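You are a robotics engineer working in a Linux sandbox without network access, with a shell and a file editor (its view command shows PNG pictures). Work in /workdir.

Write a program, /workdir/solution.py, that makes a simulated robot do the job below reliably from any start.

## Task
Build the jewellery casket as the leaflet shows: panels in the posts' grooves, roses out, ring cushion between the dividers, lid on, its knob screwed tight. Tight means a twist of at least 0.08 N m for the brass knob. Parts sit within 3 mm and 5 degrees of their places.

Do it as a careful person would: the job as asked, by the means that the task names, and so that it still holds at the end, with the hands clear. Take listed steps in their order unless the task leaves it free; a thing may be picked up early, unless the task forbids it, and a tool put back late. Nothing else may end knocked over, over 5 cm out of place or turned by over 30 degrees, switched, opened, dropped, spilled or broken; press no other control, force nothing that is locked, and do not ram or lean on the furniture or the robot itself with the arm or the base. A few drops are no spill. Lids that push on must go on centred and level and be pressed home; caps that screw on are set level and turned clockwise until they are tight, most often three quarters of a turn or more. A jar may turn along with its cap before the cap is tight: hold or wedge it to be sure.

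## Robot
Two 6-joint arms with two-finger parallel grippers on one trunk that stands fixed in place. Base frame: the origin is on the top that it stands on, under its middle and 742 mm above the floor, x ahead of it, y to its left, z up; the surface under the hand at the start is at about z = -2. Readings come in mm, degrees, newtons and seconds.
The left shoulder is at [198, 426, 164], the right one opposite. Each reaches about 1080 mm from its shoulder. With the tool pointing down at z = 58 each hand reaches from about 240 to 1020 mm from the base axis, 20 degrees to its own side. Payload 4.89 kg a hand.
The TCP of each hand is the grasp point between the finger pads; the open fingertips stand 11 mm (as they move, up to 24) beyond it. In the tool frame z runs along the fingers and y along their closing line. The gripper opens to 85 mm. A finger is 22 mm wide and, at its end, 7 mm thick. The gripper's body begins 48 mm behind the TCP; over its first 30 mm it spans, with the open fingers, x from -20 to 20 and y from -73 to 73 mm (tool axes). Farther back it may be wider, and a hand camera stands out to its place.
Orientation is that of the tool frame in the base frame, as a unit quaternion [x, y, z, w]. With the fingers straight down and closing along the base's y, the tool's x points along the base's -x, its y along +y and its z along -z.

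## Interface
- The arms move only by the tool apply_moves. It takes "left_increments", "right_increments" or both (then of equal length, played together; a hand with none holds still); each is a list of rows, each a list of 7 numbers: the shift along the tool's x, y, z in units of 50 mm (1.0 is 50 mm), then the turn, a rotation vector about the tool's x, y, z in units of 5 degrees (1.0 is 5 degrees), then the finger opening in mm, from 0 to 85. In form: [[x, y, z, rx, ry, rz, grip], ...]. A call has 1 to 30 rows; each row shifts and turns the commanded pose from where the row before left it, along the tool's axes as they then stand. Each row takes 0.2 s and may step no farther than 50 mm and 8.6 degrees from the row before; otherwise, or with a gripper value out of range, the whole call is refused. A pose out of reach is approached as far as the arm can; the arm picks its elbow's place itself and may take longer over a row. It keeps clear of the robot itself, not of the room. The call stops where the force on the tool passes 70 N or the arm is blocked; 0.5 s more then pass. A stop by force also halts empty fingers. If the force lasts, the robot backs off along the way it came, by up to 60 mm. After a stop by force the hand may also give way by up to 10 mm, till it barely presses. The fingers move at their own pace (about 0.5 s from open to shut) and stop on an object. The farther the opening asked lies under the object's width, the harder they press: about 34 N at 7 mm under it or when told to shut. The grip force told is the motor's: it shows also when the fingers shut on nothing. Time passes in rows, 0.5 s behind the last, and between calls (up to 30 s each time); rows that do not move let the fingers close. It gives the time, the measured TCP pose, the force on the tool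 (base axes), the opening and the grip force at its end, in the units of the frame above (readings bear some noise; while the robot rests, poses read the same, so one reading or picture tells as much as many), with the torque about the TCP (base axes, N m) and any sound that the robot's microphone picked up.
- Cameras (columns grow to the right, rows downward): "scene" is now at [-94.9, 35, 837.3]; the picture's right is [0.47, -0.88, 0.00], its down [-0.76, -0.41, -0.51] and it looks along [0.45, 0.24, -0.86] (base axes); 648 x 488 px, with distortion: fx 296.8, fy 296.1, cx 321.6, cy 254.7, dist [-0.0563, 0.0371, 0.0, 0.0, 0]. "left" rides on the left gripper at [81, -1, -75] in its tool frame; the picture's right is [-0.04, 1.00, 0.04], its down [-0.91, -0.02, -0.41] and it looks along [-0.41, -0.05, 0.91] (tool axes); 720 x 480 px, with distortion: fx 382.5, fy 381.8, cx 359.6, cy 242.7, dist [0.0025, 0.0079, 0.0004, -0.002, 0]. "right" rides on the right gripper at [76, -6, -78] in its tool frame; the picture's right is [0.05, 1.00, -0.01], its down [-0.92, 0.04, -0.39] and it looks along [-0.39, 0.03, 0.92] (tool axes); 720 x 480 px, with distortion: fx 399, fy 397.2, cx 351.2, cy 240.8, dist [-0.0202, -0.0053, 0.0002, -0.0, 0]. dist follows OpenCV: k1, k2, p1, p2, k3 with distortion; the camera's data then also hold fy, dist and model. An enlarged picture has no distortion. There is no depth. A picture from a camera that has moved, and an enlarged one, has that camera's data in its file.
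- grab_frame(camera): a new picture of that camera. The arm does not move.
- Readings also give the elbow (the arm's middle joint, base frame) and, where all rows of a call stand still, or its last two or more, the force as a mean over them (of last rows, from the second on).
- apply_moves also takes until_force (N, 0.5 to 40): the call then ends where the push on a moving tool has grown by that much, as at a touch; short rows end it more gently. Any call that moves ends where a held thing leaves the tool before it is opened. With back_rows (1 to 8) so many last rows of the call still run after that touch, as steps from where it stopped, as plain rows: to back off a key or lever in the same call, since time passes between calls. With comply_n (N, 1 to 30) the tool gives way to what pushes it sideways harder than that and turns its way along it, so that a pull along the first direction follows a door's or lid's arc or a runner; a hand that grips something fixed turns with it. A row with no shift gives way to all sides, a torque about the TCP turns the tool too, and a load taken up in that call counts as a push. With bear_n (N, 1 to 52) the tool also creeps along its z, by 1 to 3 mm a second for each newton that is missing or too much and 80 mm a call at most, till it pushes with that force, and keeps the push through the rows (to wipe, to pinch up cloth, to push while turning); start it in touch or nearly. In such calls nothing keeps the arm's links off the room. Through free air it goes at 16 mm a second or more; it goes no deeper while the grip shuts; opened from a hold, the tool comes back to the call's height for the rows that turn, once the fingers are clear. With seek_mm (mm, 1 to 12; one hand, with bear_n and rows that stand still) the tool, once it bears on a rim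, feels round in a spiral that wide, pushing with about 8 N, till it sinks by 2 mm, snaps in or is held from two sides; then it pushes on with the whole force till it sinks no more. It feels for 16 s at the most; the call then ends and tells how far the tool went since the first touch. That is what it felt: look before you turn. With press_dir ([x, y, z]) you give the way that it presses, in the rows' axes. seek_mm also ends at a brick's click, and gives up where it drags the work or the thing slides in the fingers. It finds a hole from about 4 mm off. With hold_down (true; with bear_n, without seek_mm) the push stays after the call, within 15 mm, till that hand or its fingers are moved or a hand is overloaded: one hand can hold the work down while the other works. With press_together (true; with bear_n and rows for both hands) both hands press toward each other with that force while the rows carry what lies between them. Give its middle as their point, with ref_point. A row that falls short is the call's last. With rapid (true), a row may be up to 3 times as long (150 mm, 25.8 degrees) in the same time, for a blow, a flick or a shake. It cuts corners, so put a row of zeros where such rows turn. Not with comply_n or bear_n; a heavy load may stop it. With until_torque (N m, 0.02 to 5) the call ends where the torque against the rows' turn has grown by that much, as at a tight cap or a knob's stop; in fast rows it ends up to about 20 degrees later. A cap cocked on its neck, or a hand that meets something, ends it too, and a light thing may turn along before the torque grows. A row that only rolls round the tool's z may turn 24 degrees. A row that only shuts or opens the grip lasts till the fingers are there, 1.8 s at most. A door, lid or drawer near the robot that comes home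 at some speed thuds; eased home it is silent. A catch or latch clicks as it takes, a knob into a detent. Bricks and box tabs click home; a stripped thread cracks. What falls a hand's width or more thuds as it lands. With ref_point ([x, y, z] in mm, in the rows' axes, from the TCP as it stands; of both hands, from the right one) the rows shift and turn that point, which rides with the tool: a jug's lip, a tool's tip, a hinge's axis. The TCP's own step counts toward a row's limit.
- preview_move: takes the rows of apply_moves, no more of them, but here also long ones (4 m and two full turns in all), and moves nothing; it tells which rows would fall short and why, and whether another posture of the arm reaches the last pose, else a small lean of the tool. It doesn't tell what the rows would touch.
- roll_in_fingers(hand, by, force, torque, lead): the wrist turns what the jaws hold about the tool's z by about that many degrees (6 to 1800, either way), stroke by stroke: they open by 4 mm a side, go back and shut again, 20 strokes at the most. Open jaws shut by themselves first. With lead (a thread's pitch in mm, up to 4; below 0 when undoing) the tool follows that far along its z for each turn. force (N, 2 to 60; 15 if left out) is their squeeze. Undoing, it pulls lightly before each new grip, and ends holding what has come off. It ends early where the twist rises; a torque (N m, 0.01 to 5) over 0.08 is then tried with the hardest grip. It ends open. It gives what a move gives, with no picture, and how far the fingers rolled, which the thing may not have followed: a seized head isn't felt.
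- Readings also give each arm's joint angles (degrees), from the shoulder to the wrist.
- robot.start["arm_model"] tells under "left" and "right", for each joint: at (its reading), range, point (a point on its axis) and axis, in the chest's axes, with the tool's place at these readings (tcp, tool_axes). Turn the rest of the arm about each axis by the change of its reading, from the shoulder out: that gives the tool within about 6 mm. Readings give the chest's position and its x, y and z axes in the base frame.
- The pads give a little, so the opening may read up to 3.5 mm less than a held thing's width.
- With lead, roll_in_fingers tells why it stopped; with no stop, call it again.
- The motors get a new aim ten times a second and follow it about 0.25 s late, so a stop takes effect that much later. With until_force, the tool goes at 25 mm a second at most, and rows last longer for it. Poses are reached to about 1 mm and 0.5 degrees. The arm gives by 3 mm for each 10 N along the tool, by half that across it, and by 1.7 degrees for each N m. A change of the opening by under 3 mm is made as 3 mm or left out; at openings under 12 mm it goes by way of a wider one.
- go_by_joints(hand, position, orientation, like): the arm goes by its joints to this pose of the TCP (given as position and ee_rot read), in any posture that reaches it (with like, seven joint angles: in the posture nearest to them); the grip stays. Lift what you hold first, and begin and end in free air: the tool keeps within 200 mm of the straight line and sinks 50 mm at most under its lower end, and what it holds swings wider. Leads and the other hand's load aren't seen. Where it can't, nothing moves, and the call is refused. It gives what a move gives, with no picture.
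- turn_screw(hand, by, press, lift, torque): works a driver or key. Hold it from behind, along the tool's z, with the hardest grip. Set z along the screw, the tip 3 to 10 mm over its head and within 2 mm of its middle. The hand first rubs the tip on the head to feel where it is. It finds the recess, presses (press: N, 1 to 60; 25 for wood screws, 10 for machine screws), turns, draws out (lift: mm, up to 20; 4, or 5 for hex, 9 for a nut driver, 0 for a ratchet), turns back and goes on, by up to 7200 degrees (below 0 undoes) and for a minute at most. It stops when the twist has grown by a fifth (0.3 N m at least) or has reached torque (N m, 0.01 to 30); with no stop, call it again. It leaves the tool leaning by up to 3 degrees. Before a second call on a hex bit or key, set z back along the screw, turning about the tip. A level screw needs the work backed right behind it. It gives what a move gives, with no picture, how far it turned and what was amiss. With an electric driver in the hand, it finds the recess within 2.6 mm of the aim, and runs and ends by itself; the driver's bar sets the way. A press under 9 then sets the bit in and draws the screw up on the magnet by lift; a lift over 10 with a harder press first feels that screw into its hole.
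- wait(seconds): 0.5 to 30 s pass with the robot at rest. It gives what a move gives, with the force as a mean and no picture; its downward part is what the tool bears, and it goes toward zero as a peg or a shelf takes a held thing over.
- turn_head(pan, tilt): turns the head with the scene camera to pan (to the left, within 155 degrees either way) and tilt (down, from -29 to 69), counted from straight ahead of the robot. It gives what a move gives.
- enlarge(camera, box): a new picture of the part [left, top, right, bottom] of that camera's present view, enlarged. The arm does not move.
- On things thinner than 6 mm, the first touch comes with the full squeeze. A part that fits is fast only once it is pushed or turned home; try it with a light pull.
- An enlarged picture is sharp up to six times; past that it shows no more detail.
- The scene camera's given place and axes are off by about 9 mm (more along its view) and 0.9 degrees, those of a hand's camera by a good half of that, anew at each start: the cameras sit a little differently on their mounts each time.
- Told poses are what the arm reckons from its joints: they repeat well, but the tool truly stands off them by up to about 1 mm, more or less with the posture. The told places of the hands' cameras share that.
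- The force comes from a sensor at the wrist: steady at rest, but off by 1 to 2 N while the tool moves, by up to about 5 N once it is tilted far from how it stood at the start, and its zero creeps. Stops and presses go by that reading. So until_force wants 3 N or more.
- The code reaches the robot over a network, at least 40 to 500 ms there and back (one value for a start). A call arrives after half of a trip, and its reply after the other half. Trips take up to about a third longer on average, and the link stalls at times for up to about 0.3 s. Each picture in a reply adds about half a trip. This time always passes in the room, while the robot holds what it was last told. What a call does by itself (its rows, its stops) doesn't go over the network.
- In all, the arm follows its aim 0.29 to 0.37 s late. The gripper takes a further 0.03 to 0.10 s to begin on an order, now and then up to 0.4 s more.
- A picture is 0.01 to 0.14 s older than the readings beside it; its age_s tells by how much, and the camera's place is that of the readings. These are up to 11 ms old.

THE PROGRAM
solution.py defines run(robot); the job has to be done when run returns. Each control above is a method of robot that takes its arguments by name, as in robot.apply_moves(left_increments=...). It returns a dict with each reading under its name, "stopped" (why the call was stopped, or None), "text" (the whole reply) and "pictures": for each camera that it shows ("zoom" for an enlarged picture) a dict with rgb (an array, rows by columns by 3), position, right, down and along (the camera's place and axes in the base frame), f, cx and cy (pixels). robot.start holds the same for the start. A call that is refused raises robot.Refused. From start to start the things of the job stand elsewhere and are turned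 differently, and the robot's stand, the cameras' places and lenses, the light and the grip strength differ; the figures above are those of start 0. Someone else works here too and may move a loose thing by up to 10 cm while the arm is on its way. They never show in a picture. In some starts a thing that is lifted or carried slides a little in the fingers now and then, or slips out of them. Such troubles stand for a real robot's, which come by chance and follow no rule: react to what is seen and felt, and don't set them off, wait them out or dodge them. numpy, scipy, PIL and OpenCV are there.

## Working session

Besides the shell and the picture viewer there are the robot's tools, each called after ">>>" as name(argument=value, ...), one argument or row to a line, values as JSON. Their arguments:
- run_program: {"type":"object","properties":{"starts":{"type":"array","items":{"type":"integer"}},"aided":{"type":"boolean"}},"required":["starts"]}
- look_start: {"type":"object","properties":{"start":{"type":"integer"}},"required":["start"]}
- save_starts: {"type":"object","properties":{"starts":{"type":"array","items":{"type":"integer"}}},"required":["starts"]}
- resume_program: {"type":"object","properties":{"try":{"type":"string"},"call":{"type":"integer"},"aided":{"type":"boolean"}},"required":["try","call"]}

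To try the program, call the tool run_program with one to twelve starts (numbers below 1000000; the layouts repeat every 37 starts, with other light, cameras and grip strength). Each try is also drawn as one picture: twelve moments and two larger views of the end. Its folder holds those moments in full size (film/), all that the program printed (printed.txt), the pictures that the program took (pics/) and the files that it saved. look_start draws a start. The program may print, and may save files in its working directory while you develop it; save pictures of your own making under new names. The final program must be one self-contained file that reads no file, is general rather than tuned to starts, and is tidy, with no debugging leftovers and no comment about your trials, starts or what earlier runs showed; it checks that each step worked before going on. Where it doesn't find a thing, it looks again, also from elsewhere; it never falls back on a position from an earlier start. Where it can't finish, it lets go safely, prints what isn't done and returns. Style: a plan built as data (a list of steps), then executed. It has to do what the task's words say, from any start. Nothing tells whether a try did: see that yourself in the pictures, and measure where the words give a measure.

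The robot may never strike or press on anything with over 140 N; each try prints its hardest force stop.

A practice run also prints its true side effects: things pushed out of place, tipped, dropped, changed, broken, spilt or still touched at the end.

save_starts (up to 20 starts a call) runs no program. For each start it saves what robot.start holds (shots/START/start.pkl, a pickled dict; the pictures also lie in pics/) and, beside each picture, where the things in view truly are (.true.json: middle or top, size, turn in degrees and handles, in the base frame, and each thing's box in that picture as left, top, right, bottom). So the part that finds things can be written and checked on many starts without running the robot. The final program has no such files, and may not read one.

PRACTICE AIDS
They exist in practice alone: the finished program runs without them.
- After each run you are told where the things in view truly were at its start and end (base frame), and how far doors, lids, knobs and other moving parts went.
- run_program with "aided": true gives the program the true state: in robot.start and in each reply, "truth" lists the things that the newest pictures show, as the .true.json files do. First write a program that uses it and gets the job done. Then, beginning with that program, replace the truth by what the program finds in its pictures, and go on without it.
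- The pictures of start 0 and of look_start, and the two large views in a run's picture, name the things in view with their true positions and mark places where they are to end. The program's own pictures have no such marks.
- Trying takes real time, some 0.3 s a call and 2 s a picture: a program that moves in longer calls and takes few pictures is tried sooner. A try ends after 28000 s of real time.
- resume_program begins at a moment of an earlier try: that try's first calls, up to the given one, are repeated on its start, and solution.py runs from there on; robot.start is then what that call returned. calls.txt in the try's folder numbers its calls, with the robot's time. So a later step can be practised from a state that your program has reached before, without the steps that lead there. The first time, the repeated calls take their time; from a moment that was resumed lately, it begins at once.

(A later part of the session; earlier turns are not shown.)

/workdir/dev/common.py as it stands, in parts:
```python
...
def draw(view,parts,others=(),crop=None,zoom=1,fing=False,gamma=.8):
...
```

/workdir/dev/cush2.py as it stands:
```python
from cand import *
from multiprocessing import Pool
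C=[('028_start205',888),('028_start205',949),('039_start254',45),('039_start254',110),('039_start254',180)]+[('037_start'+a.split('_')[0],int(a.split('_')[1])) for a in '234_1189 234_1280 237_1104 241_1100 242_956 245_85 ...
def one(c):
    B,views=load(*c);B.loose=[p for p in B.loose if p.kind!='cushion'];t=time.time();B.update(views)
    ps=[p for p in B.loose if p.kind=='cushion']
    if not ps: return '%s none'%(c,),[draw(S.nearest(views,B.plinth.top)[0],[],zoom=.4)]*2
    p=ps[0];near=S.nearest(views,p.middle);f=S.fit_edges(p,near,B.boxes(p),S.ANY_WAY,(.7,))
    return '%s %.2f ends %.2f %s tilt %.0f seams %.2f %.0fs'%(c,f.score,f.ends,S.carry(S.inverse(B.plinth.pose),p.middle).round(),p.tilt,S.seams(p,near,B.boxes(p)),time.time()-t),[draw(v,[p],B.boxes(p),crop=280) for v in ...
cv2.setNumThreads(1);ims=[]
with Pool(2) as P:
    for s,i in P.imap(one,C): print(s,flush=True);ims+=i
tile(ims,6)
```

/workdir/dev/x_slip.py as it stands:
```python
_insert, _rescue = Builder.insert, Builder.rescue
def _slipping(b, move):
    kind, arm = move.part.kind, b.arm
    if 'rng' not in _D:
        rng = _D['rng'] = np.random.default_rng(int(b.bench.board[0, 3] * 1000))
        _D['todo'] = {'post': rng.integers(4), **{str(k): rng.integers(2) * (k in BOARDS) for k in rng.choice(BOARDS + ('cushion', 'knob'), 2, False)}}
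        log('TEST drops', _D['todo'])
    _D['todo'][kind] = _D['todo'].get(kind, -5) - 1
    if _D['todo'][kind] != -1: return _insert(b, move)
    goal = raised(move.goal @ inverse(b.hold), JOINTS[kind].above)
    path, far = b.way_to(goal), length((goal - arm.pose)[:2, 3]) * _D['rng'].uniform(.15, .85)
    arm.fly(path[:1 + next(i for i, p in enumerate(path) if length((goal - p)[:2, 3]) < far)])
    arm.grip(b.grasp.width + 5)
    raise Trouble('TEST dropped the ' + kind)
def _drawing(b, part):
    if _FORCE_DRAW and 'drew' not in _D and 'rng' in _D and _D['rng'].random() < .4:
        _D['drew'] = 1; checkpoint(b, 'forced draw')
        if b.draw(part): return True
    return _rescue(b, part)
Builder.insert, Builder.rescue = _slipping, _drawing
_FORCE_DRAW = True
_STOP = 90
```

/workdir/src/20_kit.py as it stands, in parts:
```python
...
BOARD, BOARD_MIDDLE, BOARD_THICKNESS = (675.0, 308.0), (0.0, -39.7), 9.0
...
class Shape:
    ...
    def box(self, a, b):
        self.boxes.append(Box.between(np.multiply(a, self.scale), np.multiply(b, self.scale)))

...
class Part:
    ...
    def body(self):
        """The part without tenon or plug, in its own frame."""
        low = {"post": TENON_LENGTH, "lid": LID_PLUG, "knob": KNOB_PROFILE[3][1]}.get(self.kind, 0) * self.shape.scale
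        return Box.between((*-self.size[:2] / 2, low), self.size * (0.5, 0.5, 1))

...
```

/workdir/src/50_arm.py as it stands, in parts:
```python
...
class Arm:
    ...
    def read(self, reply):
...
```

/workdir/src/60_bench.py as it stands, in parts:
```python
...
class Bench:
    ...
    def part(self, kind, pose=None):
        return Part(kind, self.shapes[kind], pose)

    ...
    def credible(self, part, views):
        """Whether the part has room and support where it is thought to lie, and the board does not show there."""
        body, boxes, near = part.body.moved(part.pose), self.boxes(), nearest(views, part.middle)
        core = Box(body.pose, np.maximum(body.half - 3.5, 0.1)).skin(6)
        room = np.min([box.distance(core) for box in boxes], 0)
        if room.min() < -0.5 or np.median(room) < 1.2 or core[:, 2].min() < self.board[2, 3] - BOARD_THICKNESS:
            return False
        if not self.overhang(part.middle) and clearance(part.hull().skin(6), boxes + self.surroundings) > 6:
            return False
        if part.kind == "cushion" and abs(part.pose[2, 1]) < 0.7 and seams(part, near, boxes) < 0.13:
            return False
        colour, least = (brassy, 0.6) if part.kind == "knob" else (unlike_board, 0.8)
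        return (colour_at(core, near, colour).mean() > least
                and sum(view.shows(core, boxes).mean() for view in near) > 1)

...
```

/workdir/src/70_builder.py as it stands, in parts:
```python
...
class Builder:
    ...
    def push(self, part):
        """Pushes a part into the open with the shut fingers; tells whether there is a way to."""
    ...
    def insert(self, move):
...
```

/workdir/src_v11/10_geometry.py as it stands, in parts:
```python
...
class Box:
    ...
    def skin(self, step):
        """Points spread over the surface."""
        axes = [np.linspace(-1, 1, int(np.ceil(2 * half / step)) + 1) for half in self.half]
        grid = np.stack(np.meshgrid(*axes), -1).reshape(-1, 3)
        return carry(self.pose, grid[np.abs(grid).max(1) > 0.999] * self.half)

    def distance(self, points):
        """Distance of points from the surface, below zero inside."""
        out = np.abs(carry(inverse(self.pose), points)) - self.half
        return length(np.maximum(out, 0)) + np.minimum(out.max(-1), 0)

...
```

```bash
cd /workdir && sed -n 1,330p src/70_builder.py
```

```text
# ---------------------------------------------------------------------------- the work

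OVERVIEWS = ((30, 30, 135), (30, 30, 180), (0, -80, 100), (130, 130, 135), (150, -100, 160))
CALIBRATION_VIEWS = (    # yaw, pitch and roll of the tool, distance, and the aim point on the lid
    (0, 0, 0, 290, 0, 0), (0, 12, 0, 300, -115, 0), (0, 12, 0, 300, 90, -50), (0, 0, 0, 190, 0, 0),
    (0, 24, 0, 230, 0, 0), (0, -15, 0, 240, 0, 0), (0, 10, 22, 235, 0, 0), (0, 10, -22, 235, 0, 0),
    (-60, 0, 0, 225, 0, 0), (-120, 0, 0, 250, 0, 0), (60, 0, 0, 225, 0, 0), (120, 0, 0, 250, 0, 0))
SURVEY_VIEWS = (    # places over the board from which the camera looks straight down
    [(220, y) for y in (60, -40, -130)] + [(80, y) for y in (-130, -40, 60)]
    + [(-80, y) for y in (60, -40, -150)] + [(-225, y) for y in range(-160, 91, 50)])
PECKS = 14
TIGHT, PITCH = 0.14, 0.8    # the knob's torque in N m, and its thread
STROKE, SPELLS = 260, 18    # the knob is turned in spells of so many degrees
MEETING = np.array([480.0, 0.0, 300.0])    # where one hand passes a part to the other
SLIDE = 8.0    # how far a part may have slid out of the fingers unseen


class Builder:
    """Does the plan's steps with the left arm; the right one only helps to stand up fallen parts."""

    def __init__(self, robot):
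        self.robot = robot
        self.left, self.right = Arm(robot, "left"), Arm(robot, "right")
        self.arm = self.left    # the arm at work
        self.troubles = 0
        self.bench = None
        self.held = None    # the part in the fingers
        self.hold = None    # its pose in the tool's frame
        self.grasp = None   # how it was taken
        self.origin = None  # where it was taken from

    # -- moving about

    def way_to(self, goal):
        """A path up, across and down to the goal, as low as is safe; None if there is none."""
        arm, bench = self.arm, self.bench
        points = hand_points(round(max(arm.opening, arm.asked)))
        if self.held:
            skin = self.held.at(self.hold).hull().skin(8)
            points = np.vstack([points, skin, skin + SLIDE * Z])
        obstacles = []
        if bench:
            obstacles = [part.hull() for part in bench.parts(self.held)] + bench.fittings + bench.surroundings
        step, twist = (20.0, 4.0) if self.held else (40.0, 8.0)
        low, high = sorted((arm.aim[2, 3], goal[2, 3]))
        for height in np.r_[high:high + 200:15, high - 30:low:-30]:
            start, end = (raised(pose, height - pose[2, 3]) for pose in (arm.aim, goal))
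            across = [start] + arm.arc(start, end, 14.0, 7.0)
            if all(clearance(carry(pose, points), obstacles) > 9 and arm.keeps_off(pose, obstacles) for pose in across):
                path = line(arm.aim, start, step) + arm.arc(start, end, step, twist) + line(end, goal, step)
                if arm.can_follow(path):
                    return path
        return None

    def travel(self, goal):
        if not (path := self.way_to(goal)):
            raise Trouble("the hand finds no free way")
        self.arm.fly(path)

    def look_at(self, point, yaw, distance, pitch=0.0, roll=0.0):
        """A picture of the point from about this side and distance."""
        arm = self.arm
        tool = pointing_down((0, 0, 0), yaw) @ turn(Y, pitch) @ turn(X, roll)
        outward = unit(np.cross(Z, point - arm.shoulder))
        obstacles = self.bench.boxes() + self.bench.surroundings if self.bench else []
        for farther, lean, swing in itertools.product((0, 50, 100), (0, 10, 20), (0, 25, -25)):
            leaning = turn(outward, lean) @ turn(Z, swing) @ tool
            pose = shift(*point - carry(leaning @ arm.lens.mount, Z * (distance + farther))) @ leaning
            free = arm.reaches(pose) and clearance(carry(pose, hand_points(round(arm.asked))), obstacles) > 12
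            if free and (path := self.way_to(pose)):
                arm.fly(path)
                return arm.look()
        raise Trouble("the camera cannot be brought there")

    def close_up(self, view, part):
        return self.arm.zoom(view, part.hull().grown(3.0).corners())

    # -- getting to know the bench

    def park_right_arm(self):
        self.arm = self.left
        self.right.park()

    def find_bench(self):
        """Finds the work board and the plinth on it, unless they are known."""
        if self.bench:
            return
        board, lid = self.overview()
        self.bench = Bench(board, lid.shape.scale)
        self.bench.loose = [lid]
        try:
            lid = self.calibrate_camera(lid)
            board = self.locate_plinth(raised(board, (lid.pose - board)[2, 3] - LID_REST + 2), lid.shape.scale)
        finally:
            self.bench = None
        self.bench = Bench(board, lid.shape.scale)

    def overview(self):
        """Roughly, the plinth's pose and the lid, seen from high above where the head faces."""
        arm, head = self.arm, self.robot.start["pictures"]["scene"]
        gaze = np.array(head["position"]) - np.multiply(head["along"], head["position"][2] / head["along"][2])
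        arm.asked, scale = 0.0, 0.97
        for x, y, yaw in np.roll(OVERVIEWS, -self.troubles, 0):
            middle = find_board(self.look_at(gaze + (x, y, 0), yaw, 560, pitch=24))
            if middle is None:
                continue
            if carry(inverse(middle), arm.shoulder)[1] > 0:
                middle = middle @ turn(Z, 180)
            views = [self.look_at(carry(middle, (x, 130, 0)), heading(-middle[:3, 1]), 480, 24) for x in (0, 120)]
            plinth = find_plinth(Chart(middle, (380, 330), 2.0), views, scale)
            if plinth is None:
                continue
            known = Part("plinth", shape_of("plinth", scale), plinth).boxes()
            lid = find_lid(Chart(raised(plinth, LID_REST), (820, 480), 3.0), views, scale, known)
            if lid is not None:
                log("board", P(plinth), P(lid))  #DEV
                return plinth, Part("lid", shape_of("lid", scale), lid)
        raise Trouble("the plinth and the lid are not to be seen")

    def calibrate_camera(self, lid):
        """Finds the camera's true place on the hand from the lid's inlay; gives the lid in its true size."""
        board, sightings = self.bench.board, []
        for yaw, pitch, roll, distance, x, y in CALIBRATION_VIEWS:
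            view = self.look_at(lid.top + board[:3, :2] @ (x, y), self.bench.front + yaw, distance, pitch, roll)
            if sighting := sight_inlay(lid, view):
                sightings.append(sighting)
        if len(sightings) < len(CALIBRATION_VIEWS) - 2 - self.troubles:
            raise Trouble("the lid's inlay was lost from view")
        correction, pose, scale, skew, errors = calibrate(self.arm, lid, sightings)
        log("calibration", six_of(correction), P(pose), scale, skew, errors)  #DEV
        if errors.mean() > 0.6 + self.troubles / 5:
            raise Trouble("the pictures of the lid do not agree")
        self.arm.lens.correction = correction
        self.arm.skew += skew
        return Part("lid", shape_of("lid", scale), pose)

    def locate_plinth(self, near, scale):
        views = [self.look_at(carry(near, DECK * Z), self.bench.front + yaw, 250, 10) for yaw in (70, 0, -70)]
        plinth = Part("plinth", shape_of("plinth", scale), find_plinth(Chart(near, (340, 300)), views, scale))
        if plinth.pose is None:
            raise Trouble("the plinth was lost from view")
        fits = [fit_edges(plinth.at(raised(plinth.pose, z)), views, (), (4, 4, 6, 0.02, 0.02, 3), (3.0, 1.5, 0.8, 0.4))
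                for z in (-3, 0, 3)]
        fit = max(fits)
        log("plinth", P(fit.pose), [round(f.score, 2) for f in fits], fit.worst, fit.pose[2, 3] - near[2, 3])  #DEV
        if fit.score < 0.4:
            raise Trouble("the plinth cannot be measured")
        return fit.pose

    def survey(self):
        """Looks the whole board over: first for the parts where they were, then for the missing ones."""
        bench, self.arm.asked = self.bench, 0.0
        aside = (0, 20, -20)[self.troubles % 3]
        views = [self.look_at(carry(bench.board, (x + aside, y + aside, 0)), bench.front, 280, 24)
                 for x, y in SURVEY_VIEWS]
        checkpoint(self, "survey", views)  #DEV
        bench.update(views)
        log("survey", [part.kind for part in bench.loose])  #DEV

    def measure(self, part, views, slack, windows=(2.5, 1.2, 0.6, 0.3), least=0.35):
        """The part's pose by these views."""
        fit = fit_edges(part, views, self.bench.boxes(part), slack, windows)
        log("measure", part.kind, "%.2f %.2f" % (fit.score, fit.worst), six_of(inverse(part.pose) @ fit.pose), P(fit.pose))  #DEV
        if fit.worst < least and fit.score < least + 0.3:
            raise Trouble(f"the {part.kind} is not where it was thought to be")
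        return fit.pose

    # -- taking and leaving

    def reach_for(self, part, tool):
        if self.arm.feel(tool, 4.0, 2.5) and apart(self.arm.pose, tool)[0] > 2:
            raise Trouble(f"the fingers met something on their way to the {part.kind}")

    def pick(self, part, grasp):
        arm = self.arm
        arm.asked, self.grasp = max(60.0, grasp.opening), grasp
        tool = part.pose @ grasp.pose
        yaw = heading(tool[:3, 0]) + (90 if arm.roll(tool) > 0 else -90)
        views = [self.close_up(self.look_at(part.middle, yaw, 200), part)]
        self.travel(backed(tool, 60))
        views.append(self.close_up(arm.look(), part))
        standing = part.tilt < 1.5 and abs(part.pose[2, 3] - self.bench.board[2, 3]) < 2
        if standing:
            part.pose = frame([*part.pose[:2, 3], self.bench.board[2, 3]], Z, part.pose[:3, 0])
        slack = (4, 4, 0.1, 0.1, 0.1, 8) if standing else ANY_WAY
        part.pose = self.measure(part, views, slack, least=0.1)
        if not part.fallen and self.bench.set_facing(part, views):
            raise Trouble(f"the {part.kind} faces another way than it seemed to")
        part.pose = self.measure(part, views[1:], np.minimum(slack, 0.4), (0.8, 0.4, 0.3))
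        tool = part.pose @ grasp.pose
        arm.asked = grasp.opening
        self.bench.missed.append(tool)
        arm.glide(backed(tool, 40), 10.0)
        arm.settle(backed(tool, 32), lambda pose: length((pose - backed(tool, 32))[:2, 3]) / 0.7)
        self.reach_for(part, tool)
        self.bench.missed.pop()
        if not arm.clasp(grasp.width):
            raise Trouble(f"the fingers did not close on the {part.kind}")
        squared = six_of(inverse(arm.pose) @ tool) * (1, 0, 1, 0, 1, 0)
        self.origin = part.pose
        self.held, self.hold = part, motion(squared) @ inverse(grasp.pose)
        if arm.feel(raised(arm.pose, 16), 5.0, 1.5):
            self.work_loose()

    def work_loose(self):
        """Frees the held part from a holder in which it is wedged, by rocking it under a light pull."""
        arm, part = self.arm, self.held
        askew = wrapped(4 * heading((inverse(self.bench.board) @ part.pose)[:3, 0])) / 4
        if part.kind == "post" and not part.fallen and abs(askew) < 15:
            arm.twist(part.middle, -askew, 0.25)
            if not arm.feel(raised(arm.pose, 16), 5.0, 1.5):
                return
        rocking = [self.hold @ turn((1.5, 2.0, 0), side) @ inverse(self.hold) for side in (1, 1, 0, -1, -1, 0)]
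        for _ in range(16):
            pull = raised(arm.pose, 2.8)
            arm.follow([pull @ rock for rock in 2 * rocking] + [pull] * 2)
            log("rocked", (arm.pose @ self.hold - self.origin)[:3, 3], arm.force)  #DEV
            if not arm.feel(raised(arm.pose, 16), 5.0, 1.5):
                raise Trouble(f"the {part.kind} was wedged and has to be gripped anew")
        self.let_go()
        raise Trouble(f"the {part.kind} is stuck")

    def check_hold(self, slack, windows):
        """Measures how the part lies in the fingers."""
        part, view = self.held, self.arm.look()
        part.pose = trued(view.tool @ self.hold)
        views = [view if part.kind == "lid" else self.close_up(view, part)]
        part.pose = self.measure(part, views, slack, windows, 0.5 if part.kind in BOARDS + ("post",) else 0.2)
        self.hold = trued(inverse(view.tool) @ part.pose)
        log("hold", six_of(self.hold @ self.grasp.pose))  #DEV

    def set_down(self, goal):
        arm, tool = self.arm, goal @ inverse(self.hold)
        self.travel(raised(tool, 25))
        if not arm.feel(raised(tool, 10), 4.0, 2.5) and not arm.feel(raised(tool, -8), 3.5, 0.7):
            raise Trouble(f"nothing bears the {self.held.kind}")
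        self.held.pose = goal
        self.let_go()

    def put_aside(self, move):
        """Puts a part on a free spot of the board, where it can be gripped anew."""
        log("ASIDE", move.part.kind, P(move.part.pose), "pitch", move.grasp.pitch, "cost %.1f" % move.cost, P(move.goal))  #DEV
        self.pick(move.part, move.grasp)
        self.set_down(move.goal)

    def hand_over(self, part, grasp):
        """Holds a part that lay flat upright in the air, where the right hand takes it from above
        and stands it on the board. Tells whether there is a way to do so with this grasp."""
        giver, taker, bench = self.left, self.right, self.bench
        outward = heading(MEETING - giver.shoulder) - heading(grasp.pose[:3, 2])
        shown = part.at(shift(*MEETING) @ turn(Z, outward))
        hand = [box.grown(1.0).moved(shown.pose @ grasp.pose) for box in HAND_BOXES + finger_boxes(grasp.opening)]
        move = best_of(taker, bench.moves_aside(taker, shown, bench.picks(taker, shown, hand)))
        if not move or not giver.reaches(shown.pose @ grasp.pose):
            return False
        log("HAND OVER", part.kind, P(part.pose), six_of(grasp.pose), six_of(move.grasp.pose), P(move.goal))  #DEV
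        self.pick(part, grasp)
        self.travel(shown.pose @ inverse(self.hold))
        tool, taker.asked = shown.pose @ move.grasp.pose, move.grasp.opening
        taker.fly(taker.arc(taker.aim, raised(tool, 100), 40.0, 8.0))
        taker.glide(raised(tool, 35), 10.0)
        if taker.feel(tool, 4.0, 2.5) or not taker.clasp(move.grasp.width):
            taker.grip(move.grasp.opening)
            taker.park()
            raise Trouble(f"the right hand did not get the {part.kind}")
        giver.grip(grasp.opening)
        self.arm, self.grasp, self.hold, self.origin = taker, move.grasp, inverse(move.grasp.pose), move.goal
        giver.glide(giver.aim @ shift(z=-60), 10.0)
        giver.park()
        self.set_down(move.goal)
        self.park_right_arm()
        return True

    def push(self, part):
        """Pushes a part into the open with the shut fingers; tells whether there is a way to."""
        arm = self.arm
        if not (way := self.bench.way_to_push(arm, part)):
            return False
        start, end = way
        log("PUSH", part.kind, P(part.pose), (end - start)[:3, 3], P(start))  #DEV
        arm.grip(0)
        self.travel(raised(start, 45))
        self.reach_for(part, start)
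        arm.feel(end, 4.0, 2.5)
        log("pushed", (arm.pose - start)[:3, 3], arm.force)  #DEV
        arm.glide(shift(*4 * unit((start - end)[:3, 3])) @ arm.pose)
        arm.rise(45, 8.0)
        return True

    def rescue(self, part):
        """Stands a fallen part up, or lays it out for that; tells whether there is a way to."""
        arm, bench = self.arm, self.bench
        checkpoint(self, "rescue " + part.kind)  #DEV
        if part.kind in ("post", "knob"):
            move = bench.way_up(arm, part)
        else:
            grasps = bench.picks(arm, part)
            move = best_of(arm, bench.moves_aside(arm, part, grasps))
            if grasps and not move:
                arm.park()
                return any(self.hand_over(part, grasp) for grasp in grasps[:8] if arm.can_reach(part.pose @ grasp.pose))
        if move:
            self.put_aside(move)
        return bool(move)

    def dislodge(self, part):
        """Gets a fallen part out of a place where it cannot be stood up; tells whether there is a way to."""
        if move := self.bench.way_out(self.arm, part):
            self.put_aside(move)
        return bool(move) or self.push(part)

    def stand_up(self):
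        """Stands up the parts that lie or lean, the uppermost first, as far as there is room to."""
        bench = self.bench
        for _ in bench.seats:
            fallen = sorted((part for part in bench.loose if part.fallen), key=lambda part: -part.middle[2])
            if not (part := next(itertools.chain(filter(self.rescue, fallen), filter(self.dislodge, fallen)), None)):
                return
            bench.forget(part)
            self.survey()

    def let_go(self):
        arm = self.arm
        arm.grip(max(self.grasp.width + 9, arm.opening))
        log("opened", arm.opening, arm.force)  #DEV
        self.held = self.grasp = None
        arm.rise(45, 8.0)

    # -- putting in
```

```bash
cd /workdir && sed -n 330,600p src/70_builder.py
```

```text
    def sight_seat(self, move):
        """Measures the seat's guides with the hand turned as it will be with the part."""
        arm, bench, part = self.arm, self.bench, move.part
        guides = list(dict.fromkeys(guide for _, _, guide, _ in bench.contacts(move)))
        views = {guide: [] for guide in guides}
        tool = raised(move.goal @ move.grasp.pose, 110 if part.kind == "lid" else JOINTS[part.kind].above)
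        arm.asked = WIDE_OPEN
        for back in (0, 70):
            self.travel(shift(*-back * unit(tool[:2, 0])) @ tool)
            view = arm.look()
            for guide in guides:
                if guide is bench.plinth:
                    views[guide] += [view, self.close_up(view, part.at(move.goal))]
                elif len(outline(guide, view, bench.boxes(guide))[0]) > 25:
                    views[guide].append(self.close_up(view, guide) if guide.kind == "post" else view)
        if bench.plinth in guides:
            bench.move_casket(self.measure(bench.plinth, views.pop(bench.plinth), LEVEL, (1.5, 0.8, 0.4), 0.25))
        for guide in filter(views.get, views):
            guide.pose = self.measure(guide, views[guide], SEATED, (1.5, 0.8, 0.4, 0.3), 0.25)
        move.goal = bench.fitting_pose(move)

    def aim_part(self, pose):
        """Brings the held part to rest closely over the spot of this pose."""
        part = self.held
        corners = np.c_[SQUARE * part.size[:2] / 2, np.zeros(4)]
        tolerance = np.maximum(0.55 * np.array(JOINTS[part.kind].play), 0.25)

        def miss(tool):
            return np.abs((carry(inverse(pose) @ tool @ self.hold, corners) - corners)[:, :2] / tolerance).max()

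        self.arm.settle(pose @ inverse(self.hold), miss)

    def gauge(self, pose):
        """Stands the held part on the flat at this pose, to feel how far it has slid in the fingers."""
        arm, tool = self.arm, pose @ inverse(self.hold)
        arm.glide(raised(tool, 15), 5.0)
        if not arm.feel(raised(tool, -4), 3.0, 0.7):
            raise Trouble(f"nothing bears the {self.held.kind}")
        slid = (arm.pose - tool)[2, 3] + 0.5
        log("gauge", slid)  #DEV
        if slid > 1.2 or self.held.kind == "knob":
            self.hold = inverse(tool) @ raised(pose, -slid)
        arm.rise(12, 6.0)

    def enter(self, goal):
        """Pecks at the seat's mouth till the part's foot is in; gives the goal as it was felt."""
        arm, part = self.arm, self.held
        joint, span = JOINTS[part.kind], part.size[0]
        entry = joint.entry * self.bench.scale
        ends = {"long panel": (1, -1), "short panel": (1, -1), "divider": (1,)}.get(part.kind, (0,))
        corners, mouth = np.outer(ends, X) * span / 2, Mouth(joint.play, len(ends))
        for _ in range(PECKS):
            along, first, last = mouth.best()
            felt = goal @ shift(along, (first + last) / 2) @ turn(Z, np.degrees((first - last) / span))
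            tipped = raised(felt, entry) @ turn(Y, np.degrees(joint.lead / span))
            self.aim_part(raised(tipped, joint.lead / 2 + 2.5))
            unloaded = arm.force[2]
            deep = raised(tipped, ends[-1] * joint.lead / 2 - 3.2) @ inverse(self.hold)
            stopped = arm.feel(deep, joint.touch, 0.4)
            if not stopped and arm.force[2] - unloaded > 1.8 and joint.lead:
                raise Trouble(f"the {part.kind} has turned in the fingers")
            feet = carry(inverse(raised(goal, entry)) @ arm.pose @ self.hold, corners) - corners
            log("PECK", np.array([along, first, last]), stopped, *feet)  #DEV
            for foot, (x, y, z) in enumerate(feet, 1):
                entered = z < (-1.6 if part.kind == "knob" else -2.0) or not stopped
                mouth.learn(foot, x, y, entered)
                if not entered:
                    break
            else:
                return felt
            arm.feel(raised(tipped, joint.lead / 2 + 2.5) @ inverse(self.hold), 10.0, 2.5)
        raise Trouble(f"the {part.kind} does not find its seat")

    def sink(self, pose, step):
        """Lowers the held part to this pose, past slight catches."""
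        for force in (3.0, 3.5, 4.5, 6.0):
            if not self.arm.feel(pose @ inverse(self.hold), force, step):
                return
        raise Trouble(f"the {self.held.kind} jams on its way down")

    def insert(self, move):
        arm, part = self.arm, move.part
        joint = JOINTS[part.kind]
        entry = joint.entry * self.bench.scale
        self.travel(raised(move.goal @ inverse(self.hold), joint.above))
        if part.kind in ("cushion", "lid"):
            self.check_hold((1, 1, 3, 0.4, 0.4, 0.5), (4.0, 2.0, 1.0, 0.5, 0.3))
        if joint.above > entry + 30:
            self.aim_part(raised(move.goal, joint.above))
            self.sink(raised(move.goal, entry + 15), 1.5)
        if part.kind not in ("cushion", "lid"):
            self.gauge(raised(move.goal, entry) @ shift(y=-4.5))
            slack = (1.5, 0.3, 0.05, 0.03, 0.05, 0.03) if part.kind in BOARDS else (1, 1, 0.1, 0.4, 0.4, 0.5)
            self.check_hold(slack, (1.5, 0.8, 0.4, 0.3))
        goal = part.pose = self.enter(move.goal)
        if part.kind == "knob":
            return
        if part.kind == "cushion":
            return self.sink(raised(goal, 9.5), 1.2)
        if part.kind in PANELS:
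            self.sink(raised(goal, entry - 14), 1.0)
        if entry > 10:
            self.sink(raised(goal, 4), 2.0)
        for force in (5.0, 7.0, 9.0):
            arm.feel(raised(goal, -4) @ inverse(self.hold), force, 0.8)
            left = (arm.pose @ self.hold - goal)[2, 3]
            log("home? left %.2f" % left, arm.opening)  #DEV
            if left < 2.0:
                return
        if left > min(entry / 2, SLIDE):
            raise Trouble(f"the {part.kind} does not go home")

    def press_home(self, part, force):
        """Presses on the middle of the part with the shut fingers."""
        arm = self.arm
        arm.grip(0)
        tool = frame(part.top + Z * tip_reach(0), -Z, arm.pose[:3, 0])
        home = self.bench.place_in(self.bench.seat_under(part), part.pose)
        self.travel(raised(tool, 35))
        arm.glide(raised(tool, 16), 10.0)
        arm.feel(raised(tool, (home - part.pose)[2, 3] - 3), force, 1.0)
        part.pose = raised(part.pose, (arm.pose - tool)[2, 3])
        log("pressed, left %.2f" % (arm.pose - tool)[2, 3])  #DEV
        arm.rise(45, 8.0)

    def look_over(self, part):
        """Measures the part from both sides where it has been left."""
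        self.arm.asked = WIDE_OPEN
        yaw = heading(self.arm.pose[:3, 0])
        if part.kind in BOARDS:
            yaw += wrapped(2 * (heading(part.pose[:3, 0]) - yaw)) / 2
        views, close_ups = [], []
        for roll in (20, -20):
            views.append(self.look_at(part.middle, yaw, 210, 5, roll))
            close_ups.append(self.close_up(views[-1], part))
        lean = 0.2 if part.kind in PANELS else 2    # a panel whose top is in both grooves cannot lean
        part.pose = self.measure(part, close_ups, (3, 3, 1, lean, 1, 4), least=0.3)
        self.bench.set_facing(part, close_ups)
        if part.kind not in ("lid", "knob"):
            self.bench.track(views, [self.bench.plinth.pose], (2.0, 1.0, 0.5))

    def install(self, kind):
        """Fills all the seats of this kind."""
        arm, bench = self.arm, self.bench
        while bench.free_seats(kind):
            checkpoint(self, kind)  #DEV
            parts = [part for part in bench.loose if part.kind == kind and not part.fallen]
            if not parts:
                raise Trouble(f"no {kind} stands ready")
            if part := next(filter(bench.seat_under, parts), None):
                self.travel(raised(arm.neutral(part.top, -Z), 70))
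                self.look_over(part)
                if not bench.book(part) and bench.seat_under(part):
                    self.press_home(part, 8.0)
                    self.look_over(part)
                if bench.book(part):
                    continue
            move = bench.plan(arm, [part] if part else parts)
            log("MOVE", kind, P(move.part.pose), "pitch", move.grasp.pitch, "cost %.1f" % move.cost, P(move.goal), bool(move.seat))  #DEV
            if not move.seat:
                self.put_aside(move)
                continue
            self.sight_seat(move)
            self.pick(move.part, move.grasp)
            self.insert(move)
            if kind == "knob":
                move.part.pose, self.held = arm.pose @ self.hold, None
                arm.screw(STROKE, TIGHT, PITCH)
            self.let_go()
            if kind == "cushion":
                self.press_home(move.part, 4.0)
            self.look_over(move.part)
            if not bench.book(move.part):
                raise Trouble(f"the {kind} does not sit right")

    def tighten(self):
        """Screws the knob down, a few strokes at a time, and proves the torque by a slow last turn."""
        arm, (lid, knob) = self.arm, self.bench.placed("lid", "knob")
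        self.grasp = next(grasps_of(knob))
        tool = arm.neutral(carry(knob.pose, self.grasp.pose[:3, 3]), -Z)
        gap = knob.pose[2, 3] - lid.top[2]
        arm.asked = self.grasp.opening
        self.travel(raised(tool, 45))
        self.reach_for(knob, tool)
        for spell in range(1, SPELLS):
            if arm.screw(STROKE, TIGHT, PITCH):
                break
            arm.glide(raised(tool, -min(spell * PITCH * STROKE / 360, gap)))
        tight = arm.clasp(self.grasp.width) and arm.twist(arm.pose[:3, 3], -40, TIGHT)
        self.let_go()
        knob.pose = raised(knob.pose, -gap)
        self.look_over(knob)
        log("knob gap", gap, knob.pose[2, 3] - lid.top[2])  #DEV
        if not tight or knob.pose[2, 3] > lid.top[2] + 2:
            raise Trouble("the knob does not come tight")

    def free_hand(self):
        """Puts down what the hand still holds, and lifts the hand clear."""
        arm, bench, part = self.arm, self.bench, self.held
        if part and arm.clasp(self.grasp.width):
            try:
                caught = arm.feel(raised(arm.pose, JOINTS[part.kind].above), 6.0, 2.5)
                part.pose = arm.pose @ self.hold
                if not caught:
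                    move = best_of(arm, bench.moves_aside(arm, part, [self.grasp]))
                    self.set_down(move.goal if move else self.origin)
            except Trouble:
                arm.feel(raised(arm.pose, bench.board[2, 3] - arm.pose[2, 3]), 3.0, 2.0)
        if self.grasp:
            self.let_go()

    def withdraw(self):
        self.travel(self.arm.neutral(self.bench.middle[:3, 3] + 300 * Z, -Z))

    def has_filled(self, kind=None):
        return bool(kind and self.bench and not self.bench.free_seats(kind))

    def give_up(self):
        for action in (self.free_hand, self.withdraw) if self.bench else ():
            try:
                action()
            except (Trouble, ValueError, self.robot.Refused) as trouble:
                print(f"letting go: {trouble}")


PLAN = [
    ("free the hand", Builder.free_hand),
    ("park the right arm", Builder.park_right_arm),
    ("find the work board", Builder.find_bench),
    ("find the parts", Builder.survey),
    ("stand up what lies", Builder.stand_up),
    ("stand the posts in the plinth", Builder.install, "post"),
    ("slide the long panels into the grooves, roses out", Builder.install, "long panel"),
    ("slide the short panels into the grooves, roses out", Builder.install, "short panel"),
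    ("stand the dividers in the lining", Builder.install, "divider"),
    ("lay the ring cushion between the dividers", Builder.install, "cushion"),
    ("put the lid on", Builder.install, "lid"),
    ("start the knob on its stud", Builder.install, "knob"),
    ("screw the knob tight", Builder.tighten),
    ("take the hand clear", Builder.withdraw),
]
TRIES = 8


def run(robot):
    """Goes through the plan; after a trouble it begins anew, and what is done is passed over."""
    robot = Recorder(robot)  #DEV
    builder, tries, number = Builder(robot), [0] * len(PLAN), 0
    while number < len(PLAN):
        name, action, *arguments = PLAN[number]
        if skipped(builder, number, name): number += 1; continue  #DEV
        try:
            action(builder, *arguments)
            number += 1
        except (Trouble, ValueError, robot.Refused) as trouble:
            log("TROUBLE", trouble, _tb.format_exc() if isinstance(trouble, ValueError) else "")  #DEV
            print(f"{name}: {trouble}")
            builder.troubles += 1
            tries[number] += 1
            if tries[number] == TRIES:
                builder.give_up()
                print("Not done:", "; ".join(step[0] for step in PLAN[number:-1] if not builder.has_filled(*step[2:])))
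                return
            number = 0
    print("The casket is built.")
```

```bash
cd /workdir && python - <<'E'
import sys; sys.path.insert(0,'tools')
p='src/60_bench.py'
s=open(p).read()
old="""        if room.min() < -0.5 or np.median(room) < 1.2 or core[:, 2].min() < self.board[2, 3] - BOARD_THICKNESS:
"""
new="""        overlap = 5.5 if part.kind == "cushion" else 0.5    # a rounded outline is less sure
        if room.min() < -overlap or np.median(room) < 1.2 or core[:, 2].min() < self.board[2, 3] - BOARD_THICKNESS:
"""
assert old in s
open(p,'w').write(s.replace(old,new))
p='dev/x_slip.py'
s=open(p).read()
open(p,'w').write(s.replace('b.draw(part)','b.push(part)'))
E
sed -n 286,332p src/60_bench.py; cat dev/common.py | head -40; cat dev/cand.py; grep -n "def distance" -A8 src/10_geometry.py
```

```text
        for seat in self.seats:
            if seat.part in (self.placed("lid", "knob") or self.placed()):
                near, others = nearest(views, seat.part.middle), self.boxes(seat.part)
                if sum(view.shows(seat.part.top[None], others)[0] for view in near) >= 3:
                    fit = fit_edges(seat.part, near, others, ANY_WAY, (2.5, 1.2, 0.6))
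                    log("reseat", seat.kind, "%.2f" % fit.score)  #DEV
                    if fit.score < seat.least:
                        self.lost.append(seat.part)
                        seat.part, seat.former = None, seat.part

    def forget(self, part):
        self.loose.remove(part)
        self.lost.append(part)

    def search(self, views):
        """Finds the missing parts: first those that stand on the board, then the others."""
        if self.missing("lid"):
            chart = Chart(raised(self.middle, LID_REST), (800, 440), 2.0)
            if (pose := find_lid(chart, views, self.scale, self.plinth.boxes())) is not None:
                fit = fit_edges(self.part("lid", pose), views, (), ANY_WAY, (4.0, 2.0, 1.0, 0.5))
                log("lid", P(fit.pose), fit.score)  #DEV
                if fit.score > 0.55:
                    self.loose.append(self.part("lid", fit.pose))
        chart = Chart(self.middle @ shift(y=-25), 2 * self.half + (140, 80))
        for kind in ("cushion", "post", "long panel", "short panel", "divider", "knob"):
            if count := self.missing(kind):
                known = [box for part in self.parts() for box in part.boxes()]
                self.loose += find_standing(chart, views, self.part(kind), count, known)
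        if any(map(self.missing, HANDLING)):
            self.find_fallen(chart, views)
        for part in self.loose:
            if part.kind in BOARDS + ("cushion",):
                part.pose = self.right_way_round(part, views)
            if part.kind == "knob" and part.fallen:
                part.pose = frame(part.pose[:3, 3], part.pose[:3, 2], Z)

    def find_fallen(self, chart, views):
        sketches = [Sketch(view) for view in views]
        region = Box.between((0, 0, -BOARD_THICKNESS), (*chart.cells, 100)).moved(chart.pose)
        edges = edges_in_space(sketches, region, self.boxes() + self.surroundings[2:])
        guesses = []
        for kind in filter(self.missing, HANDLING):
            candidates = fallen_guesses(self.part(kind), chart, sketches, edges)
            guesses += itertools.islice((each for each in candidates if self.credible(each, views)), 36)
        while guesses:
            others = self.boxes()
            fits = [fit_any_turn(guess, nearest(views, guess.middle), others, ANY_WAY, (3.0, 1.5, 0.7))
import sys,glob,pickle,types,json,time
sys.path.insert(0,'/workdir/dev')
import numpy as np,cv2
np.set_printoptions(suppress=True,precision=2,linewidth=170)
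S=types.ModuleType('sol');sys.modules['sol']=S
for f in sorted(glob.glob('/workdir/src/[0-9]*.py')): exec(compile(open(f).read(),f,'exec'),S.__dict__)
def draw(view,parts,others=(),crop=None,zoom=1,fing=False,gamma=.8):
    im=(255*(view.rgb[:,:,::-1]/255.)**gamma).astype(np.uint8)
    o=np.zeros(2)
    if crop is not None:
        px=view.project(np.vstack([p.hull().corners() for p in parts]));c=(px.min(0)+px.max(0))/2;h=max((px.max(0)-px.min(0)).max()/2*1.25,20)
        zoom=crop/(2*h);o=c-h;im=cv2.warpAffine(im,np.array([[zoom,0,-o[0]*zoom],[0,zoom,-o[1]*zoom]]),(crop,crop),flags=cv2.INTER_CUBIC)
    else: im=cv2.warpAffine(im,np.array([[zoom,0,0],[0,zoom,0.]]),(int(720*zoom),int(480*zoom)),flags=cv2.INTER_CUBIC)
    for p in parts:
        oth=list(others)+[b for q in parts if q is not p for b in q.boxes()]
        pts=S.outline(p,view,oth)[0]
        for q in (view.project(pts)-o)*zoom: cv2.circle(im,tuple(np.round(q*16).astype(int).tolist()),8,(0,255,0),-1,cv2.LINE_AA,4)
    if fing:
        for b in view.fingers(): cv2.polylines(im,[cv2.convexHull(np.round((view.project(b.corners())-o)*zoom).astype(np.int32))],True,(0,255,255),1)
    return im
def tile(ims,n,out='/workdir/view/a.png'):
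    h=max(i.shape[0] for i in ims);w=max(i.shape[1] for i in ims)
    ims=[np.pad(i if i.ndim==3 else np.dstack([i]*3),((0,h-i.shape[0]),(0,w-i.shape[1]),(0,0))) for i in ims]
    while len(ims)%n: ims.append(ims[0]*0)
    im=np.vstack([np.hstack(ims[i:i+n]) for i in range(0,len(ims),n)]);z=min(1,1700/im.shape[1]);cv2.imwrite(out,cv2.resize(im,None,fx=z,fy=z,interpolation=cv2.INTER_AREA))
NAMES={'corner post':'post','long rose panel':'long panel','short rose panel':'short panel','divider':'divider','ring cushion':'cushion','casket lid':'lid','brass knob':'knob','casket plinth':'plinth'}
def loadall(path):
    out=[];f=open(path,'rb')
    while True:
        try: out.append(pickle.load(f))
        except EOFError: return out
class Run:
    def __init__(s,name):
        s.dir='/workdir/runs/'+name;s.rec={r[0]:r for r in loadall(s.dir+'/rec.pkl')}
        s.files=dict(zip([n for n,r in s.rec.items() if r[1] in('grab_frame','enlarge') and isinstance(r[3],dict)][::-1],sorted(glob.glob(s.dir+'/pics/*.png'),key=lambda f:-int(f.split('/')[-1].split('_')[0]))))
        try: s.fits=loadall(s.dir+'/fits.pkl')
        except FileNotFoundError: s.fits=[]
    def picture(s,n,cam):
        p=dict(s.rec[n][3]['pictures'][cam]);p['rgb']=cv2.imread(s.files[n])[:,:,::-1].copy();return p
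    def case(s,f):
"""cache the fitted candidates of every survey that looked for fallen parts"""
from common import *
import os,re
S.log=lambda *a:None
def cases(pattern):
    for f in sorted(glob.glob('/workdir/runs/0[23]*/log.txt')):
        name=f.split('/')[-2]
        if int(name[:3])<26: continue
        for n in sorted({int(l[1:].split()[0]) for l in open(f) if re.search(pattern,l)}): yield name,n
def load(name,n):
    R=Run(name);st=next((s for s in states(R) if s['n']==n and s.get('views')),None)
    if not st: return None,None
    lens=S.Lens(*st['arm'][:2]);return bench_of(st),[S.View(R.picture(*k),lens,o) for k,o in st['views']]
def dumpb(B): return dict(board=B.board,scale=B.scale,plinth=B.plinth.pose,loose=[(p.kind,p.pose) for p in B.loose],seats=[s.part and s.part.pose for s in B.seats])
class Done(Exception): pass
def ff(self,chart,views):
    sketches=[S.Sketch(v) for v in views]
    region=S.Box.between((0,0,-S.BOARD_THICKNESS),(*chart.cells,100)).moved(chart.pose)
    edges=S.edges_in_space(sketches,region,self.boxes()+self.surroundings[2:])
    guesses=[]
    for kind in filter(self.missing,S.HANDLING):
        c=S.fallen_guesses(self.part(kind),chart,sketches,edges)
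        guesses+=S.itertools.islice((e for e in c if self.credible(e,views)),36)
    fits=[S.fit_any_turn(g,S.nearest(views,g.middle),self.boxes(),S.ANY_WAY,(3.,1.5,.7)) for g in guesses]
    raise Done((dumpb(self),[(g.kind,f.pose,f.score,self.credible(g.at(f.pose),views)) for g,f in zip(guesses,fits)]))
if __name__=='__main__':
    os.makedirs('/tmp/cand',exist_ok=True);S.Bench.find_fallen=ff
    for i,(name,n) in enumerate(cases(sys.argv[1])):
        out=f'/tmp/cand/{name}_{n}.pkl'
        if i%2!=int(sys.argv[2]) or os.path.exists(out): continue
        B,views=load(name,n)
        if not B: continue
        t=time.time()
        try: B.update(views)
        except Done as e: pickle.dump(e.args[0],open(out,'wb'))
        print(name,n,round(time.time()-t),flush=True)
145:    def distance(self, points):
146-        """Distance of points from the surface, below zero inside."""
147-        out = np.abs(carry(inverse(self.pose), points)) - self.half
148-        return length(np.maximum(out, 0)) + np.minimum(out.max(-1), 0)
149-
150-    def hides(self, eye, points):
151-        """Which of the points have this box between them and the eye."""
152-        back = inverse(self.pose)
153-        eye = carry(back, eye)
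```

```bash
cd /workdir && python - <<'E'
p='src/60_bench.py'
s=open(p).read()
old="""        core = Box(body.pose, np.maximum(body.half - 3.5, 0.1)).skin(6)
        room = np.min([box.distance(core) for box in boxes], 0)
        overlap = 5.5 if part.kind == "cushion" else 0.5    # a rounded outline is less sure
        if room.min() < -overlap or np.median(room) < 1.2 or core[:, 2].min() < self.board[2, 3] - BOARD_THICKNESS:
"""
new="""        doubt = 7.5 if part.kind == "cushion" else 3.5    # a rounded outline is less sure
        core = Box(body.pose, np.maximum(body.half - doubt, 0.1)).skin(6)
        room = np.min([box.distance(core) for box in boxes], 0)
        if room.min() < -0.5 or np.median(room) < 1.2 or core[:, 2].min() < self.board[2, 3] - BOARD_THICKNESS:
"""
assert old in s
open(p,'w').write(s.replace(old,new))
E
time python dev/cush2.py 2>&1 | tail -30
```

```text
('028_start205', 888) 0.71 ends 0.77 [30.  4. 59.] tilt 69 seams 0.38 34s
('028_start205', 949) 0.73 ends 0.81 [30.  4. 60.] tilt 67 seams 0.32 45s
('039_start254', 45) 0.64 ends 0.65 [116. -24.  28.] tilt 32 seams 0.23 31s
('039_start254', 110) 0.68 ends 0.73 [142. -37.  24.] tilt 13 seams 0.29 37s
('039_start254', 180) 0.60 ends 0.67 [157. -95.  13.] tilt 10 seams 0.28 37s
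('037_start234', 1189) 0.64 ends 0.59 [117. -28.  38.] tilt 88 seams 0.20 31s
('037_start234', 1280) 0.74 ends 0.77 [180. -15.  32.] tilt 1 seams 0.46 36s
('037_start237', 1104) 0.65 ends 0.62 [120. -33.  17.] tilt 87 seams 0.21 37s
('037_start241', 1100) 0.59 ends 0.80 [ 75. -24.  78.] tilt 1 seams 0.35 39s
('037_start242', 956) 0.66 ends 0.70 [104. -23.  62.] tilt 40 seams 0.61 36s
('037_start245', 859) 0.75 ends 0.79 [126. -66.  41.] tilt 43 seams 0.65 42s
('037_start254', 1142) 0.70 ends 0.67 [116. -25.  29.] tilt 29 seams 0.21 31s
('037_start254', 1307) 0.67 ends 0.63 [116. -25.  29.] tilt 28 seams 0.22 33s
('037_start254', 1764) 0.69 ends 0.67 [116. -24.  28.] tilt 27 seams 0.26 30s
('037_start254', 2418) 0.65 ends 0.64 [116. -25.  27.] tilt 28 seams 0.25 34s
('037_start255', 1060) 0.78 ends 0.84 [113. -48.  26.] tilt 50 seams 0.25 38s
('037_start255', 1649) 0.76 ends 0.88 [ 187. -113.   47.] tilt 90 seams 0.10 39s
('037_start241', 1154) 0.67 ends 0.74 [ 75. -24.  79.] tilt 1 seams 0.34 43s
real	5m33.864s
user	10m48.754s
sys	0m0.946s
```

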